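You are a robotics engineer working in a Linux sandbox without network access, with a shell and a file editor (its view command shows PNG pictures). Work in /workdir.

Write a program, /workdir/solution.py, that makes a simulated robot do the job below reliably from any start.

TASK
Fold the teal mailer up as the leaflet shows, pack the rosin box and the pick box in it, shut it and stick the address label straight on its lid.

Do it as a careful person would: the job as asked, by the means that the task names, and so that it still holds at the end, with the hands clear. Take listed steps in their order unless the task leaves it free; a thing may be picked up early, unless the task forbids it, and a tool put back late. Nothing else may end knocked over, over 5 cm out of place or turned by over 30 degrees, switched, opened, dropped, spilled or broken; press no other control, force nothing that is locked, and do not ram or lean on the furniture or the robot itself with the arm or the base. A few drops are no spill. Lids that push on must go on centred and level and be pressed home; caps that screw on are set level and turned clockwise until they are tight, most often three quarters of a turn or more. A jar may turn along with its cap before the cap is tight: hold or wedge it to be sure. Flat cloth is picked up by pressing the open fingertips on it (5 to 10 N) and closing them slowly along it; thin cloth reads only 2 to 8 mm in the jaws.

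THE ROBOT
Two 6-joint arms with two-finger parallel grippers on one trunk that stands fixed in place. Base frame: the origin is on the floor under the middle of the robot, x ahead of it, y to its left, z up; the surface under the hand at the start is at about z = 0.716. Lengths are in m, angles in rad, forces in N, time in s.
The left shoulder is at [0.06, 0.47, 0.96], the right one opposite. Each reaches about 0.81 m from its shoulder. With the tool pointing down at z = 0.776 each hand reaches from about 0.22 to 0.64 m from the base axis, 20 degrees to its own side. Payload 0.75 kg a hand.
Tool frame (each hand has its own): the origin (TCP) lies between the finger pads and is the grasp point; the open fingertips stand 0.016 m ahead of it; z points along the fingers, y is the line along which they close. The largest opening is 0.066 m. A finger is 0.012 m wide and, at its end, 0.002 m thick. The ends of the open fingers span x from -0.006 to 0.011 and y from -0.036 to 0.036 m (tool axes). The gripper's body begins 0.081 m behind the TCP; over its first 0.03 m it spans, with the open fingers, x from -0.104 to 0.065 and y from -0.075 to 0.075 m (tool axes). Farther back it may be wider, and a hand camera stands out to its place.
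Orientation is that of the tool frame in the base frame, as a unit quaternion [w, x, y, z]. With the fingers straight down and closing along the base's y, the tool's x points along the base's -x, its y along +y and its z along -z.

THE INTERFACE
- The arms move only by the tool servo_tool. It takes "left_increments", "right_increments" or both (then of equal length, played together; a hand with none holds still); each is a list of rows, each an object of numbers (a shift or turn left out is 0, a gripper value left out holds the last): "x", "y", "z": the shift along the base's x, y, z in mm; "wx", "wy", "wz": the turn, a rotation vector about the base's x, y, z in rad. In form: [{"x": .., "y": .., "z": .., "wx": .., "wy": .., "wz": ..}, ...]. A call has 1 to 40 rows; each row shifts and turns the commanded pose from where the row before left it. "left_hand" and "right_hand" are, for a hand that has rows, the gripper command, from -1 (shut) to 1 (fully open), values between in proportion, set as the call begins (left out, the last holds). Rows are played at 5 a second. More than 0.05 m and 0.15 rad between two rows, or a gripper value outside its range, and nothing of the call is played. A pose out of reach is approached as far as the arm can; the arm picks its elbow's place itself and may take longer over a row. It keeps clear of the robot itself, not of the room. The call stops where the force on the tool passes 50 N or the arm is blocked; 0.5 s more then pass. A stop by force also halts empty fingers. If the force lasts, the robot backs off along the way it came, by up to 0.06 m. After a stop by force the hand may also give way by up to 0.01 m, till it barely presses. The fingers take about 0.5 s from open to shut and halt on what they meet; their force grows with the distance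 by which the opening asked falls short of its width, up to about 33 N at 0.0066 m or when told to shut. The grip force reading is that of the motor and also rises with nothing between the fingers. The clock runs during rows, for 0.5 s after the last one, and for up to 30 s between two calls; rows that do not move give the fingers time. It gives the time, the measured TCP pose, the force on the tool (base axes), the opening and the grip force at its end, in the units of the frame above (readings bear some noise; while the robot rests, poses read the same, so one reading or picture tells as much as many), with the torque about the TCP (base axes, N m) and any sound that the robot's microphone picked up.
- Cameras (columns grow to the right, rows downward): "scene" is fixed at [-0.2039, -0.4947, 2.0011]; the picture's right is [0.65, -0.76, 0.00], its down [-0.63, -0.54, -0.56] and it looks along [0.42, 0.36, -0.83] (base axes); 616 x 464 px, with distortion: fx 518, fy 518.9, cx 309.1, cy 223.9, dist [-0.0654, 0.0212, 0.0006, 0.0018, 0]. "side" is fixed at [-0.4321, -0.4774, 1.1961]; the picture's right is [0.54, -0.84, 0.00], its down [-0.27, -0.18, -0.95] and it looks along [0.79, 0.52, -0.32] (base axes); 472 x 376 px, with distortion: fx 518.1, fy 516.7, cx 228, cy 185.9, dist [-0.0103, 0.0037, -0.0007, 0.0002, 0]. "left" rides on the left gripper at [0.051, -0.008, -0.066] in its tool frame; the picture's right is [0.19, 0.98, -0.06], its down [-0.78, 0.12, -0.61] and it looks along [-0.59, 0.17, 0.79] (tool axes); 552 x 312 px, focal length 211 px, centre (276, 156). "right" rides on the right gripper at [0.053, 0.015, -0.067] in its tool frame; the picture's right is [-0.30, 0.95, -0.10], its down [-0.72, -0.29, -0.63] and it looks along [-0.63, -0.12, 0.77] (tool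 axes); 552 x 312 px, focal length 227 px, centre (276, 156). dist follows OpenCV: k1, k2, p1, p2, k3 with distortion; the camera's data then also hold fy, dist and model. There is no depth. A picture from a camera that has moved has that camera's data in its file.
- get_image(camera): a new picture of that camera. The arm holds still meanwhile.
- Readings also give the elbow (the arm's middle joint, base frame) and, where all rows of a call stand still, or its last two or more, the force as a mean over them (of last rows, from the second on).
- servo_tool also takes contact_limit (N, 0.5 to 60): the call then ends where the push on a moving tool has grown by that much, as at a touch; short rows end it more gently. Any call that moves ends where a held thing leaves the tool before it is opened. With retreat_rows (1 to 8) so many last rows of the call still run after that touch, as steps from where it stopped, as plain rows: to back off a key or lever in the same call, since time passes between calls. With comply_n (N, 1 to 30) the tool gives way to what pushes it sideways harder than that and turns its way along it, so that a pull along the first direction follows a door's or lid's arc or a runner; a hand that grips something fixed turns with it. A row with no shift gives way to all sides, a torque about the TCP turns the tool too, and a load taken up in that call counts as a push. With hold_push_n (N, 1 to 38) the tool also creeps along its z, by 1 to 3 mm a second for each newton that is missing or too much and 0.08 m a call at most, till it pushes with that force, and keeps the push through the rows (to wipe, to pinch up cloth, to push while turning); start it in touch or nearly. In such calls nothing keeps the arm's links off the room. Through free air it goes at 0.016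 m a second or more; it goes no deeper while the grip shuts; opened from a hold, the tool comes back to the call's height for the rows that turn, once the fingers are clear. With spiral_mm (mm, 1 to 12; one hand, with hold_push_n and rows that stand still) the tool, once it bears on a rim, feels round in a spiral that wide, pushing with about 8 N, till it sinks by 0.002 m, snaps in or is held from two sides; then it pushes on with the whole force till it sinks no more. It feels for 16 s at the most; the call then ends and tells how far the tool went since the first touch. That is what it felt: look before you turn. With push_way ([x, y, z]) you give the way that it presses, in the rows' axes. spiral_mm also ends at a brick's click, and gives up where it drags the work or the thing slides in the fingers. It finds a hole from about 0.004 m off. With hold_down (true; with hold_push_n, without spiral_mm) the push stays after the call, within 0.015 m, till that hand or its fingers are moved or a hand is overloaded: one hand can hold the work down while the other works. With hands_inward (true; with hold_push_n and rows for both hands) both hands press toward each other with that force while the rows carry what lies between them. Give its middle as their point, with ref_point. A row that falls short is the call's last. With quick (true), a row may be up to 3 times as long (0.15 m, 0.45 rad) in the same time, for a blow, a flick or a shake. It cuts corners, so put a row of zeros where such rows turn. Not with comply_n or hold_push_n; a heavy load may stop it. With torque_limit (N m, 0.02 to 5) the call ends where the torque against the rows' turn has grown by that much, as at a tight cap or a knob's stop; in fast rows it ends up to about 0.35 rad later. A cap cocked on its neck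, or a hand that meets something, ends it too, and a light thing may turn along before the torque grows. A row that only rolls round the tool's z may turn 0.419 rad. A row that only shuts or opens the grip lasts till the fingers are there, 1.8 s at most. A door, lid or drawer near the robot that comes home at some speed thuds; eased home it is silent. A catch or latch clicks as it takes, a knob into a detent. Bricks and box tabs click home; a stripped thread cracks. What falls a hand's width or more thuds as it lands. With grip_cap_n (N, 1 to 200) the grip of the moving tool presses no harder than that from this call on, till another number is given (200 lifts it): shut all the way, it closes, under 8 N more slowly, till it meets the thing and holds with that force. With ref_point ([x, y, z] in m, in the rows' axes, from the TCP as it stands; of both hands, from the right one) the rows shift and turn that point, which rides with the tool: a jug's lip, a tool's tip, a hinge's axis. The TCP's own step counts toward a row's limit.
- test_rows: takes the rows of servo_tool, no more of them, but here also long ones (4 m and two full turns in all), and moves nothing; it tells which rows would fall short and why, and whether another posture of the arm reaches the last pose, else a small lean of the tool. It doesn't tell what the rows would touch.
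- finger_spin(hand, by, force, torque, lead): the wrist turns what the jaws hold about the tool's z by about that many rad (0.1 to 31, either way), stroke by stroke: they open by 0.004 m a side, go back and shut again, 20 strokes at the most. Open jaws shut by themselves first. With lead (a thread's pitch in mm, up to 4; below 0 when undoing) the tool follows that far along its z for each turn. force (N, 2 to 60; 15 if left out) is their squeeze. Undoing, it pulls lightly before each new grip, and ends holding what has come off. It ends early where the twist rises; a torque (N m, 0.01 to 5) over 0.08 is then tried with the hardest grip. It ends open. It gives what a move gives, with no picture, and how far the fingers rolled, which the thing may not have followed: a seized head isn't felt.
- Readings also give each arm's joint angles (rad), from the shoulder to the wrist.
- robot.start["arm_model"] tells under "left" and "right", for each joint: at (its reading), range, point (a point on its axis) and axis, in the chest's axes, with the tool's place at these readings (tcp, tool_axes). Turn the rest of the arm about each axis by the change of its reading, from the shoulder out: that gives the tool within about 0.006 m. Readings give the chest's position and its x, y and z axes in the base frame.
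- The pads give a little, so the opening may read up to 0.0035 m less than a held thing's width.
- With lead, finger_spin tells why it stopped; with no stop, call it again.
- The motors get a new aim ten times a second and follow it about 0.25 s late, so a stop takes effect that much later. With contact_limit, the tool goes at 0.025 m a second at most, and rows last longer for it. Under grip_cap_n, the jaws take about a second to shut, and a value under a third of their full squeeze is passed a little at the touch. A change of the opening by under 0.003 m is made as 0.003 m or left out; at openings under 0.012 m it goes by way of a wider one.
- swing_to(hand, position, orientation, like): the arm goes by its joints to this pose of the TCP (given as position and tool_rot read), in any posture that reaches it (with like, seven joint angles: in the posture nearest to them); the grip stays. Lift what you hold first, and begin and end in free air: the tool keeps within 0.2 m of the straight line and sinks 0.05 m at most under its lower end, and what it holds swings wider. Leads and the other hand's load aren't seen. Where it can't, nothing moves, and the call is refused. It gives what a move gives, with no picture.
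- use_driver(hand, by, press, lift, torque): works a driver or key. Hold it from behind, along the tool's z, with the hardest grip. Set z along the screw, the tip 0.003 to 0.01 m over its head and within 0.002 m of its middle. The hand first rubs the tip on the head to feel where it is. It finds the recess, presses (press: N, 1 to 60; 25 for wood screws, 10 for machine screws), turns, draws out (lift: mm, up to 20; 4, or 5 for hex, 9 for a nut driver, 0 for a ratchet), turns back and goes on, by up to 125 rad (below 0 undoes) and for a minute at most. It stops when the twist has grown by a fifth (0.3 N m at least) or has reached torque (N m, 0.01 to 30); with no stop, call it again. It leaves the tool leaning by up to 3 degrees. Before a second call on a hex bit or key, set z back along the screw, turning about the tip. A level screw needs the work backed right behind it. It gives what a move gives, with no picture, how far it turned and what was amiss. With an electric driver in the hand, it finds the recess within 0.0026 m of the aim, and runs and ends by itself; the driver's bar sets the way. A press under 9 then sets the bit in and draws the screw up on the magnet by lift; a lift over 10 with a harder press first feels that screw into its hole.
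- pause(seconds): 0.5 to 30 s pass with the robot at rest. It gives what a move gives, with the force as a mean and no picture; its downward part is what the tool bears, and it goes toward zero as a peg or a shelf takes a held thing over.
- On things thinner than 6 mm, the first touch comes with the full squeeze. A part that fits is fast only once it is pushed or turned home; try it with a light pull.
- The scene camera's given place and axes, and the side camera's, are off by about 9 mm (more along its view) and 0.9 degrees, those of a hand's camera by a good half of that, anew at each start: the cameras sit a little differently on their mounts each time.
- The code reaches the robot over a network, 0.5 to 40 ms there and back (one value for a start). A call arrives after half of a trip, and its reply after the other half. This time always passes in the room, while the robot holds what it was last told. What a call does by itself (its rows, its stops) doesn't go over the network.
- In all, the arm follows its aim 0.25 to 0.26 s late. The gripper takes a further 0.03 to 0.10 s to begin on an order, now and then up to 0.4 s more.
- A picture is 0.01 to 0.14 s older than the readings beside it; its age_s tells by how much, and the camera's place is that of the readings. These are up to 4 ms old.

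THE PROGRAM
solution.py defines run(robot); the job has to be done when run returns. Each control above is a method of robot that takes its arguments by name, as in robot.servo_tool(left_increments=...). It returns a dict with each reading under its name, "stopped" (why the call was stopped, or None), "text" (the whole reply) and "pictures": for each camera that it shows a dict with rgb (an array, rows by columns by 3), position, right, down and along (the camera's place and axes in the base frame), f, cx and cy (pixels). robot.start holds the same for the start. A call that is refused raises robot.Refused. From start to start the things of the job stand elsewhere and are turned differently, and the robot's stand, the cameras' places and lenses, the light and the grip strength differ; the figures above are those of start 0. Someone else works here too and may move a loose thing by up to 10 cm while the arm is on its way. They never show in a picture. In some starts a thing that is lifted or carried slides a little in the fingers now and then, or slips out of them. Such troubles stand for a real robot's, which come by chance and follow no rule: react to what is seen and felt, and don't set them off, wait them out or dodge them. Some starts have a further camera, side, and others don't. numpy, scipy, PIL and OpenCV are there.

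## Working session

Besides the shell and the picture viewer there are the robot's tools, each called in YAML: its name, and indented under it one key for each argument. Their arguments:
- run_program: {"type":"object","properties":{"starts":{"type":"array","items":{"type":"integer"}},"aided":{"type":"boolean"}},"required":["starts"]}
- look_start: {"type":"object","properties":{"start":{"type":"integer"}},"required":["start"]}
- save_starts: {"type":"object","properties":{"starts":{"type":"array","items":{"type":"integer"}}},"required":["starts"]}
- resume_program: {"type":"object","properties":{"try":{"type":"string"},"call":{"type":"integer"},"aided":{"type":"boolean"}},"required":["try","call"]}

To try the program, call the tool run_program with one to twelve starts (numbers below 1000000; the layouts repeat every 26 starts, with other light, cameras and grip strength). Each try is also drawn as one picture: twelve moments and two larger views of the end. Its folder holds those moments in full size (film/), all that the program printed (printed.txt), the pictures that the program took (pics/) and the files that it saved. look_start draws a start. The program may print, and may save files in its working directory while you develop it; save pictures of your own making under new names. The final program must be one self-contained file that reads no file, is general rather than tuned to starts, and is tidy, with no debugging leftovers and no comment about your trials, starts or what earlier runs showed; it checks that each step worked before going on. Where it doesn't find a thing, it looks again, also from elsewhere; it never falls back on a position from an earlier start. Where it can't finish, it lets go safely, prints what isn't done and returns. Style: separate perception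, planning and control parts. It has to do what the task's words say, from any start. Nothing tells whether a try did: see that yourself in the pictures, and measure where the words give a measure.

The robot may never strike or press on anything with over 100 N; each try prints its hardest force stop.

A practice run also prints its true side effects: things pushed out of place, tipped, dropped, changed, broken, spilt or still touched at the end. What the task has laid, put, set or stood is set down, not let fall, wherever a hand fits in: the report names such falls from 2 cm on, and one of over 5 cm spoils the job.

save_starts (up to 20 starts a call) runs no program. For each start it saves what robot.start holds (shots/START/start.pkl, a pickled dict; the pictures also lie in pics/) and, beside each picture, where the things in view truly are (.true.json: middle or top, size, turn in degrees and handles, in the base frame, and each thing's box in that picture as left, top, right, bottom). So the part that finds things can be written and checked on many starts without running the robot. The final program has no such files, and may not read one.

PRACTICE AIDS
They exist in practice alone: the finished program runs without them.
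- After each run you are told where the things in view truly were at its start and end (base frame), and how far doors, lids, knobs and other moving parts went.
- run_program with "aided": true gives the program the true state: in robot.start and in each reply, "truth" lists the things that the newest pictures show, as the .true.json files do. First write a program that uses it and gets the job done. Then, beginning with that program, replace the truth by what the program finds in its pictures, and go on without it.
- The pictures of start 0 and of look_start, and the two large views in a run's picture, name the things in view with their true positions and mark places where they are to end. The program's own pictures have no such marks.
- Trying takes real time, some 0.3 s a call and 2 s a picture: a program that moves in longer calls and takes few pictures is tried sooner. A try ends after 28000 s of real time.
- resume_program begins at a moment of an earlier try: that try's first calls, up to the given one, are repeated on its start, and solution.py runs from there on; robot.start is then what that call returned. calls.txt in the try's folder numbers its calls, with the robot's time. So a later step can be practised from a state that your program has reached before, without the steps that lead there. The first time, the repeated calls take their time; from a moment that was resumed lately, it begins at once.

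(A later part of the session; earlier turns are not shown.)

```bash
cd /workdir && cat src/f_job.py src/c_perception.py
```

```text
# ======================================================================================
# The job
# ======================================================================================

class Job:
    def __init__(self, robot):
        self.world = World(robot.start)
        self.arms = Arms(robot, self.world)

    # ---- moving about the mailer -------------------------------------------------------

    def poses(self, hand, places):
        return [self.world.mailer * place.pose(hand) for place in places]

    def go(self, hand, *places, opening=None, press=0.0, **options):
        return self.arms.move({hand: self.poses(hand, places)}, push={hand: -np.multiply.outer(press, EZ)},
                              grip=None if opening is None else {hand: opening * MM}, **options)

    def settle(self, hand, *places, within=1.5, opening=None):
        self.arms.reach({hand: self.poses(hand, places)}, within * MM,
                        grip=None if opening is None else {hand: opening * MM})

    def hold(self, hand, place, force=14):
        self.go(hand, place.moved(x=40, z=90), place.moved(z=10), opening=0, free=True, speed=0.2)
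        self.go(hand, place, place, press=[0, force], speed=0.04)

    def unhold(self, hand, place):
        self.go(hand, place, place.moved(z=12), speed=0.06)
        self.go(hand, place.moved(x=40, z=100), Place(230, -40, 150, out=20, fore=10), speed=0.2, free=True)

    def survey(self, hand, **expected):
        pass

    def drag(self, goal):
        grip = Place(80, 10, 1.5, out=12, fore=5, twist=90)
        self.arms.move({hand: self.poses(hand, [grip.moved(x=30, z=80), grip.moved(z=10)]) for hand in HANDS},
                       grip=dict.fromkeys(HANDS, 0), free=True, speed=0.2)
        start = self.world.mailer
        stations = [start] + [start.nudged(start.twist_to(goal) * share) for share in (0, 0.02, 0.25, 0.5, 0.75, 1)]
        paths = {hand: [station * grip.pose(hand) for station in stations] for hand in HANDS}
        self.arms.move(paths, speed=0.06, push={hand: [0 * EZ] + [3 * unit(b.p - a.p) - 7 * EZ for a, b in zip(path, path[1:])]
                                                for hand, path in paths.items()})
        self.world.assume_mailer(goal, 6 * MM, 0.04)
        self.arms.move({hand: self.poses(hand, [grip, grip.moved(z=15), Place(160, 0, 130, out=20, twist=45)]) for hand in HANDS},
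                       grip=dict.fromkeys(HANDS, 0))
        self.arms.move({hand: self.poses(hand, [Place(160, 0, 130, out=20, twist=45)]) for hand in HANDS},
                       grip=dict.fromkeys(HANDS, 0.066))

    # ---- folding -----------------------------------------------------------------------

    def pinch_up(self, hand, pivot, lean, way, degrees):
        """Press one finger down at the pivot, close the other on the flap's edge and lean the hand over."""
        def leaning(angle, opening):
            return pivot.but(**{lean: way * angle}, aside=np.sign(pivot.values["aside"]) * opening / 2)

        start = leaning(-2.3, 66)
        self.go(hand, start.moved(z=100), start.moved(z=30), opening=66, free=True, speed=0.2)
        self.survey(hand)
        self.settle(hand, start.moved(z=6))
        self.go(hand, start, start, press=[0, 18], speed=0.03)
        opening = self.arms.grip(hand, 0, grip_cap_n=4) / MM
        if not 54 < opening < 65.5:
            raise Trouble("the finger missed the flap's edge")
        self.go(hand, *[leaning(angle, opening) for angle in np.linspace(3, degrees, 6)], press=18)
        return leaning(degrees, opening)

    def let_go(self, hand, place):
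        tip = self.world.tip(hand)
        self.arms.move({hand: [tip * Pose([0, 0, -8 * MM]), tip * Pose([0, 0, -35 * MM])]},
                       grip={hand: self.world.opening[hand] + 3 * MM})

    def fold_front_wall(self, hand):
        holder = OTHER[hand]
        self.let_go(hand, self.pinch_up(hand, Place(50, -53.3, 1.5, aside=33), "fore", -1, 38))
        hook = Place(50, -120, 60, out=15, fore=10, aside=-33)
        self.go(hand, hook, opening=66, free=True)
        self.survey(hand)
        held = Place(55, 32, 1.5, out=35, twist=90)
        self.hold(holder, held)
        path = []
        for angle in np.linspace(self.world.creases["front"] / DEG, 172, 16):
            reach, height = polar(61, angle) - polar(13, max(angle, 75)) - polar(1.5, angle + 90)
            path.append(hook.but(y=-54 - reach, z=max(height, 1.5)))
        self.go(hand, path[0].moved(y=-6, z=20), path[0].moved(y=-5), free=True)
        self.go(hand, *path, path[-1], press=[0] * 16 + [4], speed=0.1)
        self.arms.robot.pause(seconds=3)
        self.go(hand, *path[:7:-1], hook.but(y=-70, z=55), hook.but(x=100, y=-80, z=100), speed=0.15)
        self.unhold(holder, held)

    def fold_back_wall(self, hand):
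        pusher = OTHER[hand]
        pinch = self.pinch_up(hand, Place(108, 50.8, 1.5, aside=-33), "fore", 1, 30)
        under = Place(72, 108, 9, out=58, twist=0)
        self.go(pusher, under.moved(x=110, z=90), under.moved(x=85, z=8), under, opening=0, speed=0.15)
        self.let_go(hand, pinch)
        held = Place(62, -18, 1.5, out=50, fore=20, twist=-45)
        self.hold(hand, held)

        def pushing(angle):
            reach, height = polar(52, angle) - polar(3, angle + 90)
            return under.but(y=54 + reach, z=height)

        self.go(pusher, *map(pushing, np.linspace(20, 120, 9)))
        self.go(hand, held, held.moved(z=8), held.moved(x=100, z=15), Place(230, -40, 100, out=30, fore=10))
        self.go(pusher, *map(pushing, np.linspace(130, 171, 5)), pushing(171), press=[0] * 5 + [4])
        self.arms.robot.pause(seconds=3)
        self.go(pusher, *map(pushing, np.linspace(160, 70, 7)), pushing(70).moved(x=100))
        self.go(pusher, Place(230, -40, 150, out=20, fore=10), speed=0.2, free=True)

    def fold_ears(self, hand):
        holder = OTHER[hand]
        self.survey(hand)
        held = Place(45, 0, 1.5, out=30, fore=10, twist=-60)
        self.hold(holder, held)
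        for end in (1, -1):
            def sweeping(angle, radius=36):
                across, inward = polar(radius, angle)
                return Place(90 + across, end * (54 - inward), 30, out=60, aside=-end * 20)

            self.go(hand, sweeping(-25, 90).moved(z=50), sweeping(-25, 70), opening=40, free=True, speed=0.2)
            self.go(hand, sweeping(-25, 45), *map(sweeping, np.linspace(10, 148, 8)))
            pinch = Place(58, end * 51, 30, out=60)
            self.go(hand, pinch, pinch, pinch, opening=0, grip_cap_n=8)
            self.arms.robot.pause(seconds=2)
            self.go(hand, sweeping(148), *map(sweeping, np.linspace(148, 85, 4)), sweeping(85).moved(x=70),
                    opening=40, grip_cap_n=200)
        return held

    def roll_side(self, hand):
        self.let_go(hand, self.pinch_up(hand, Place(159, 0, 1.5, twist=-90, aside=33), "out", -1, 26))
        hook = Place(226, 0, 3, out=8, twist=-90, aside=-33)
        self.go(hand, hook.moved(z=45), opening=66, free=True)
        self.survey(hand)
        self.go(hand, hook, free=True)
        curl = ((216, 4), (211, 22), (200, 45), (180, 73), (150, 92), (115, 104), (80, 104), (55, 92))
        self.go(hand, *[hook.but(x=x, z=z) for x, z in curl])
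        self.go(hand, hook.but(x=85, z=110), hook.but(x=140, z=125), hook.but(x=230, z=125))
        roll = Place(175, 0, 92, out=20, fore=10, twist=-90, aside=29)
        self.go(hand, roll, roll.but(x=140), roll.but(x=110, z=100), roll.but(x=80, z=103), roll.but(x=55, z=90),
                roll.but(x=42, z=68, out=10), opening=58)
        for opening, z in ((48, 48), (36, 33), (22, 24)):
            self.go(hand, roll.but(x=95.5 - opening, z=z, out=0, aside=opening / 2), opening=opening)
        self.go(hand, roll.but(x=89.7, z=20, out=0, aside=0), opening=0)
        self.go(hand, roll.but(x=89.7, z=20, out=0, aside=0), opening=30)
        self.go(hand, roll.but(x=89.7, z=100, out=0, aside=0), Place(230, -40, 150, out=20, fore=10))
# ======================================================================================
# Perception
# ======================================================================================

class View:
    """One picture with its lens."""

    def __init__(self, camera, data):
        self.camera = camera
        self.rgb = cv2.GaussianBlur(np.asarray(data["rgb"], np.float32), (0, 0), 0.7)
        self.focal = np.array([data["f"], data.get("fy", data["f"])], float)
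        self.centre = np.array([data["cx"], data["cy"]], float)
        if "dist" in data:
            lens = np.array([[self.focal[0], 0, self.centre[0]], [0, self.focal[1], self.centre[1]], [0, 0, 1]])
            self.rgb = cv2.undistort(self.rgb, lens, np.asarray(data["dist"], float))
        u, _, vt = np.linalg.svd(np.c_[data["right"], data["down"], data["along"]])
        self.stated = Pose(data["position"], u @ vt)
        self.pose = self.stated
        self.size = np.array(self.rgb.shape[1::-1])

    def project(self, points):
        local = (points - self.pose.p) @ self.pose.R
        return self.centre + self.focal * local[..., :2] / np.maximum(local[..., 2:], 1e-3)

    def rays(self, pixels):
        flat = (np.asarray(pixels, float) - self.centre) / self.focal
        return np.concatenate([flat, np.ones_like(flat[..., :1])], axis=-1) @ self.pose.R.T

    def on_level(self, pixels, height):
        rays = self.rays(pixels)
        return self.pose.p + rays * (height - self.pose.p[2]) / np.minimum(rays[..., 2:], -1e-3)

    def shows(self, points, margin=4):
        pixels = self.project(points)
        ahead = (points - self.pose.p) @ self.pose.R[:, 2] > 0.02
        return ahead & np.all((pixels > margin) & (pixels < self.size - 1 - margin), axis=-1)

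    def across(self, points, tangents, outwards):
        """Pixels of edge points, the edges' outward normals there, and pixels per metre along these."""
        pixels = self.project(points)
        along = unit(self.project(points + 1e-4 * tangents) - pixels)
        normals = np.c_[along[:, 1], -along[:, 0]]
        normals *= np.where(np.sum((self.project(points + 1e-4 * outwards) - pixels) * normals, 1) < 0, -1, 1)[:, None]
        slopes = np.stack([np.sum((self.project(points + 1e-5 * e) - pixels) * normals, 1) / 1e-5
                           for e in (EX, EY, EZ)], axis=1)
        return pixels, normals, slopes

    @staticmethod
    def sample(image, pixels):
        return map_coordinates(image, [pixels[..., 1], pixels[..., 0]], order=1, mode="nearest")

    @property
    def brightness(self):
        return self.rgb.max(axis=2)

    @property
    def teal_excess(self):
        return np.minimum(self.rgb[..., 1], self.rgb[..., 2]) - self.rgb[..., 0]

    @property
    def tealness(self):
        return self.teal_excess / (self.teal_excess + 2 * self.rgb[..., 0] + 30)


def find_steps(view, pixels, normals, reach, signal, inside, outside):
    """Along each normal, the offset at which the signal drops from an inside to an outside pixel."""
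    offsets = np.arange(-np.ceil(reach.max()) - 3, np.ceil(reach.max()) + 3.1, 0.5)
    lines = pixels[:, None] + offsets[None, :, None] * normals[:, None]
    drop = -gaussian_filter1d(view.sample(signal, lines), 1.5, axis=1, order=1)
    fits = np.roll(view.sample(inside.astype(np.float32), lines) > 0.5, 6, axis=1)
    fits &= np.roll(view.sample(outside.astype(np.float32), lines) > 0.5, -6, axis=1)
    fits &= (np.abs(offsets) <= reach[:, None]) & np.all((lines > 2) & (lines < view.size - 3), axis=2)
    fits &= (drop >= np.roll(drop, 1, axis=1)) & (drop >= np.roll(drop, -1, axis=1)) & (drop > 0.5)
    best = (drop * fits * np.exp(-(offsets / reach[:, None]) ** 2)).argmax(axis=1).clip(1, len(offsets) - 2)
    rows = np.arange(len(pixels))
    before, peak, after = drop[rows, best - 1], drop[rows, best], drop[rows, best + 1]
    refined = offsets[best] + 0.25 * np.clip((before - after) / (before - 2 * peak + after - 1e-9), -2, 2)
    return refined, fits[rows, best]


def cut_edges(spacing=4 * MM):
    """Samples of the blank's cut edges: panel index, point, tangent and outward direction."""
    rows = []
    for index, panel in enumerate(PANELS.values()):
        for a, b in zip(panel.outline, np.roll(panel.outline, -1, axis=0)):
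            length, tangent = np.linalg.norm(b - a), unit(b - a)
            outward = cross(tangent, EZ)
            for along in np.arange(2.5 * MM, length - 2 * MM, spacing):
                beyond = (a + along * tangent + 1 * MM * outward)[:2] / MM
                if all(cv2.pointPolygonTest((other.outline[:, :2] / MM).astype(np.float32), tuple(beyond), False) < 0
                       for other in PANELS.values()):
                    rows.append((index, a + along * tangent, tangent, outward))
    return tuple(np.array(column) for column in zip(*rows))


CUT_EDGES = cut_edges()


def card_hits(poses, origin, targets):
    """For rays from origin through the targets: how far (target = 1) each meets card, else infinity."""
    nearest = np.full(len(targets), np.inf)
    for name, panel in PANELS.items():
        to_flat = poses[name].inverse()
        start = to_flat(origin)
        rays = to_flat(targets) - start
        reach = -start[2] / np.where(np.abs(rays[:, 2]) < 1e-9, 1e-9, rays[:, 2])
        hits = start[:2] + reach[:, None] * rays[:, :2]
        corners = panel.outline[:, :2]
        sides = np.roll(corners, -1, axis=0) - corners
        relative = hits[:, None] - corners
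        inside = np.all(sides[:, 0] * relative[..., 1] - sides[:, 1] * relative[..., 0] >= 0, axis=1)
        nearest = np.where(inside & (reach > 0), np.minimum(nearest, reach), nearest)
    return nearest


class World:
    """A Kalman filter over the arms' and cameras' errors and the mailer's pose and creases.

    Its frame is near the base frame, with the table level.
    """

    DRIFT = np.array([2, 2, 3, 4, 4, 4]) * 1e-3

    def __init__(self, start):
        self.arms = {hand: Kinematics(start, hand) for hand in HANDS}
        self.joints = {hand: self.arms[hand].read(start) for hand in HANDS}
        self.travel = {hand: np.zeros(6) for hand in HANDS}
        self.opening = {hand: start[hand + "_width"] for hand in HANDS}
        self.mounts = {hand: self.arms[hand].forward(self.joints[hand]).inverse()
                       * View(hand, start["pictures"][hand]).stated for hand in HANDS}
        spreads = {"mailer": [0.1, 0.1, 8 * MM, 1e-4, 1e-4, 1.0], "creases": [1e-3] * len(CREASES)}
        for camera in ("scene", "side"):
            spreads[camera] = [7 * MM] * 3 + [0.01] * 3
        for hand in HANDS:
            spreads[hand, "offset"] = [0.015, 0.02, 0.02, 0.03, 0.03, 0.03]
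            spreads[hand, "drift"] = self.DRIFT
            spreads[hand, "backlash"] = [0.002] * 6
            spreads[hand, "flex"] = [1e-6, 1e-3, 3e-3, 0.015, 0.015, 0.03]
            spreads[hand, "base"] = [4 * MM] * 3 + [0.008] * 3
            spreads[hand, "mount"] = [4.5 * MM] * 3 + [0.006] * 3
        ends = np.cumsum([len(spread) for spread in spreads.values()])
        self.at = {key: np.arange(end - len(spreads[key]), end) for key, end in zip(spreads, ends)}
        self.at.update({name: self.at["creases"][[i]] for i, name in enumerate(CREASES)})
        self.state = np.zeros(ends[-1])
        self.cov = np.diag(np.concatenate(list(spreads.values())) ** 2)
        self.state[self.at["mailer"][2]] = 0.72
        for hand in HANDS:
            self.state[self.at[hand, "backlash"]] = 0.0015

    def __getitem__(self, key):
        return self.state[self.at[key]]

    # ---- what the state says -----------------------------------------------------------

    @property
    def mailer(self):
        x = self["mailer"]
        return Pose(x[:3], rotation([x[3], x[4], 0]) @ rotation(EZ * x[5]))

    @property
    def table(self):
        return self["mailer"][2] - CARD / 2

    @property
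    def creases(self):
        return dict(zip(CREASES, self["creases"]))

    def base(self, hand):
        error = self[hand, "base"]
        return Pose.about(self.arms[hand].points[0], error[3:], 1).shifted(error[:3])

    def joint_error(self, hand, q, travel):
        """True less read joint angles; travel is -1..1 by the way that each joint last went."""
        return (self[hand, "offset"] + self[hand, "drift"] - self[hand, "backlash"] * travel
                + self[hand, "flex"] * self.arms[hand].gravity(q))

    def true_joints(self, hand):
        return self.joints[hand] + self.joint_error(hand, self.joints[hand], self.travel[hand])

    def tool(self, hand):
        return self.base(hand) * self.arms[hand].forward(self.true_joints(hand))

    def tip(self, hand):
        return self.tool(hand) * TIP

    def mount(self, hand):
        return self.mounts[hand].nudged(self[hand, "mount"])

    def place(self, view):
        """Give the view its best pose; returns how that pose moves with the state."""
        camera = view.camera
        motion = np.zeros((6, len(self.state)))
        if camera not in HANDS:
            view.pose = view.stated.nudged(self[camera])
            motion[:, self.at[camera]] = np.eye(6)
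            return motion
        arm, tool = self.arms[camera], self.tool(camera)
        view.pose = tool * self.mount(camera)
        J = arm.jacobian(self.true_joints(camera), view.pose.p)
        by_base = np.eye(6)
        by_base[:3, 3:] = cross(np.eye(3), view.pose.p - arm.points[0]).T
        for part, block in (("offset", J), ("drift", J), ("backlash", -J * self.travel[camera]),
                            ("flex", J * arm.gravity(self.joints[camera])), ("base", by_base),
                            ("mount", np.kron(np.eye(2), tool.R))):
            motion[:, self.at[camera, part]] = block
        return motion

    # ---- what changes it ---------------------------------------------------------------

    def follow(self, reading):
        """Take in the readings after a move."""
        for hand in HANDS:
            q = self.arms[hand].read(reading)
            moved = q - self.joints[hand]
            self.joints[hand] = q
            self.opening[hand] = reading[hand + "_width"]
            self.travel[hand] = np.clip(self.travel[hand] + moved / 0.005, -1, 1)
            kept = np.exp(-np.linalg.norm(moved) / 1.0)
            index = self.at[hand, "drift"]
            self.state[index] *= kept
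            self.cov[index] *= kept
            self.cov[:, index] *= kept
            self.cov[index, index] += (1 - kept ** 2) * self.DRIFT ** 2

    def assume(self, index, values, spreads):
        self.state[index] = values
        self.cov[index] = 0
        self.cov[:, index] = 0
        self.cov[index, index] = np.square(spreads)

    def assume_mailer(self, pose, shift, turn):
        self.assume(self.at["mailer"][[0, 1, 5]], [pose.p[0], pose.p[1], pose.yaw], [shift, shift, turn])

    def loosen_mailer(self, shift, turn):
        index = self.at["mailer"][[0, 1, 5]]
        self.cov[index, index] += np.square([shift, shift, turn])

    def assume_creases(self, degrees, spread_degrees):
        for name, angle in degrees.items():
            self.assume(self.at[name], angle * DEG, spread_degrees * DEG)

    def _fit(self, measure, rounds=(1, 0.7, 0.5, 0.3, 0.15, 0.07, 0, 0)):
        """Iterated robust update. measure(reach_of) gives residuals in pixels, their slopes by the
        state and the number of edge points looked for. Returns how many fit, and their share."""
        prior, information = self.state.copy(), np.linalg.inv(self.cov)
        for share in rounds:
            def reach_of(slopes):
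                spread = np.sqrt(np.sum((slopes @ self.cov) * slopes, axis=1))
                return np.maximum(share * np.minimum(2.5 * spread, 45), 3.0)

            residuals, slopes, sought = measure(reach_of)
            if len(residuals) < 10:
                self.state = prior
                return 0, 0.0
            scale, step = reach_of(slopes) / 4, np.zeros_like(prior)
            for widen in (4, 2, 1, 1):
                weights = 1 / (1 + ((residuals - slopes @ step) / (widen * scale)) ** 2) / (1 + scale) ** 2
                total = information + (slopes.T * weights) @ slopes
                step = np.linalg.solve(total, (slopes.T * weights) @ residuals + information @ (prior - self.state))
            self.state = self.state + step
        self.cov = np.linalg.inv(total)
        self.cov = (self.cov + self.cov.T) / 2
        good = int(np.sum(np.abs(residuals - slopes @ step) < 1.2))
        return good, good / sought

    def _update(self, measure, least_share):
        before = self.state.copy(), self.cov.copy()
        good, share = self._fit(measure)
        if share < least_share:
            self.state, self.cov = before
        return good, share

    def see_fingers(self, view):
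        """Fit a hand camera's seat to the outline of that hand's open fingers."""
        hand = view.camera
        points, tangents, outwards = finger_outline(self.opening[hand])
        brightness = view.brightness

        def measure(reach_of):
            view.pose = self.mount(hand)
            pixels, normals, by_point = view.across(points, tangents, outwards)
            slopes = np.zeros((len(points), len(self.state)))
            slopes[:, self.at[hand, "mount"]] = -np.c_[by_point, cross(points - view.pose.p, by_point)]
            offsets, found = find_steps(view, pixels, normals, reach_of(slopes), -brightness,
                                        brightness < 75, brightness > 80)
            return offsets[found], slopes[found], len(points)

        return self._update(measure, 0.6)

    def see_mailer(self, view, least_share=0.4):
        """Fit everything to the mailer's outline against what lies behind it."""
        owners, flat_points, flat_tangents, flat_outwards = CUT_EDGES
        signal, tealness = view.teal_excess, view.tealness
        inside, outside = tealness > 0.1, (tealness < 0) & (view.brightness > 70)

        def measure(reach_of):
            camera_motion = self.place(view)
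            poses = panel_poses(self.mailer, self.creases)
            turns = np.array([poses[name].R for name in PANELS])[owners]
            points = np.einsum("nij,nj->ni", turns, flat_points) + np.array([poses[name].p for name in PANELS])[owners]
            tangents, outwards = (np.einsum("nij,nj->ni", turns, v) for v in (flat_tangents, flat_outwards))
            sight = unit(view.pose.p - points)
            facing = np.sum(sight * turns[:, :, 2], axis=1)
            points = points + turns[:, :, 2] * (np.sign(facing) * CARD / 2)[:, None]
            pixels, normals, by_point = view.across(points, tangents, outwards)
            clear = np.isinf(card_hits(poses, view.pose.p, view.pose.p + view.rays(pixels + 5 * normals)))
            keep = view.shows(points) & clear & (np.abs(facing) > 0.15)
            keep &= view.sample(view.brightness, pixels) > 50
            if not keep.any():
                return [], [], 1
            points, by_point = points[keep], by_point[keep]
            slopes = -np.c_[by_point, cross(points - view.pose.p, by_point)] @ camera_motion
            slopes[:, self.at["mailer"]] = np.c_[by_point, cross(points - self.mailer.p, by_point)]
            for index, name in enumerate(PANELS):
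                mine = owners[keep] == index
                while name != "floor" and mine.any():
                    panel = PANELS[name]
                    swing = cross(poses[name].R @ panel.axis, points[mine] - poses[name](panel.pivot))
                    slopes[mine, self.at[name][0]] = np.sum(swing * by_point[mine], axis=1)
                    name = panel.parent
            offsets, found = find_steps(view, pixels[keep], normals[keep], reach_of(slopes), signal, inside, outside)
            view.matches = pixels[keep], normals[keep], offsets, found, owners[keep]
            return offsets[found], slopes[found], len(points)

        result = self._update(measure, least_share)
        self.place(view)
        return result


def locate_blank(world, views, cell=4 * MM):
    """Rough pose of the flat blank: its shape matched to the teal seen on the table. Also a score."""
    xs, ys = np.arange(-0.1, 0.9, cell), np.arange(-0.64, 0.64, cell)
    grid = np.stack([*np.meshgrid(xs, ys), np.full((len(ys), len(xs)), world.table + CARD)], axis=-1)
    evidence = np.zeros(grid.shape[:2], np.float32)
    for view in views:
        world.place(view)
        votes = (view.tealness > 0.12).astype(np.float32) - ((view.tealness < -0.03) & (view.brightness > 80))
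        evidence += view.sample(votes, view.project(grid)) * view.shows(grid)
    half = int(0.29 / cell)
    best = (-np.inf, None)
    for yaw in np.arange(-180, 180, 3) * DEG:
        shape = np.zeros((2 * half + 1,) * 2, np.float32)
        for panel in PANELS.values():
            corners = (panel.outline @ rotation(EZ * yaw).T)[:, :2] / cell + half
            cv2.fillConvexPoly(shape, np.round(corners * 16).astype(np.int32), 1.0, shift=4)
        _, score, _, (column, row) = cv2.minMaxLoc(cv2.matchTemplate(evidence, shape, cv2.TM_CCORR))
        if score / shape.sum() > best[0]:
            best = score / shape.sum(), Pose([xs[column + half], ys[row + half], 0], rotation(EZ * yaw))
    return best
```

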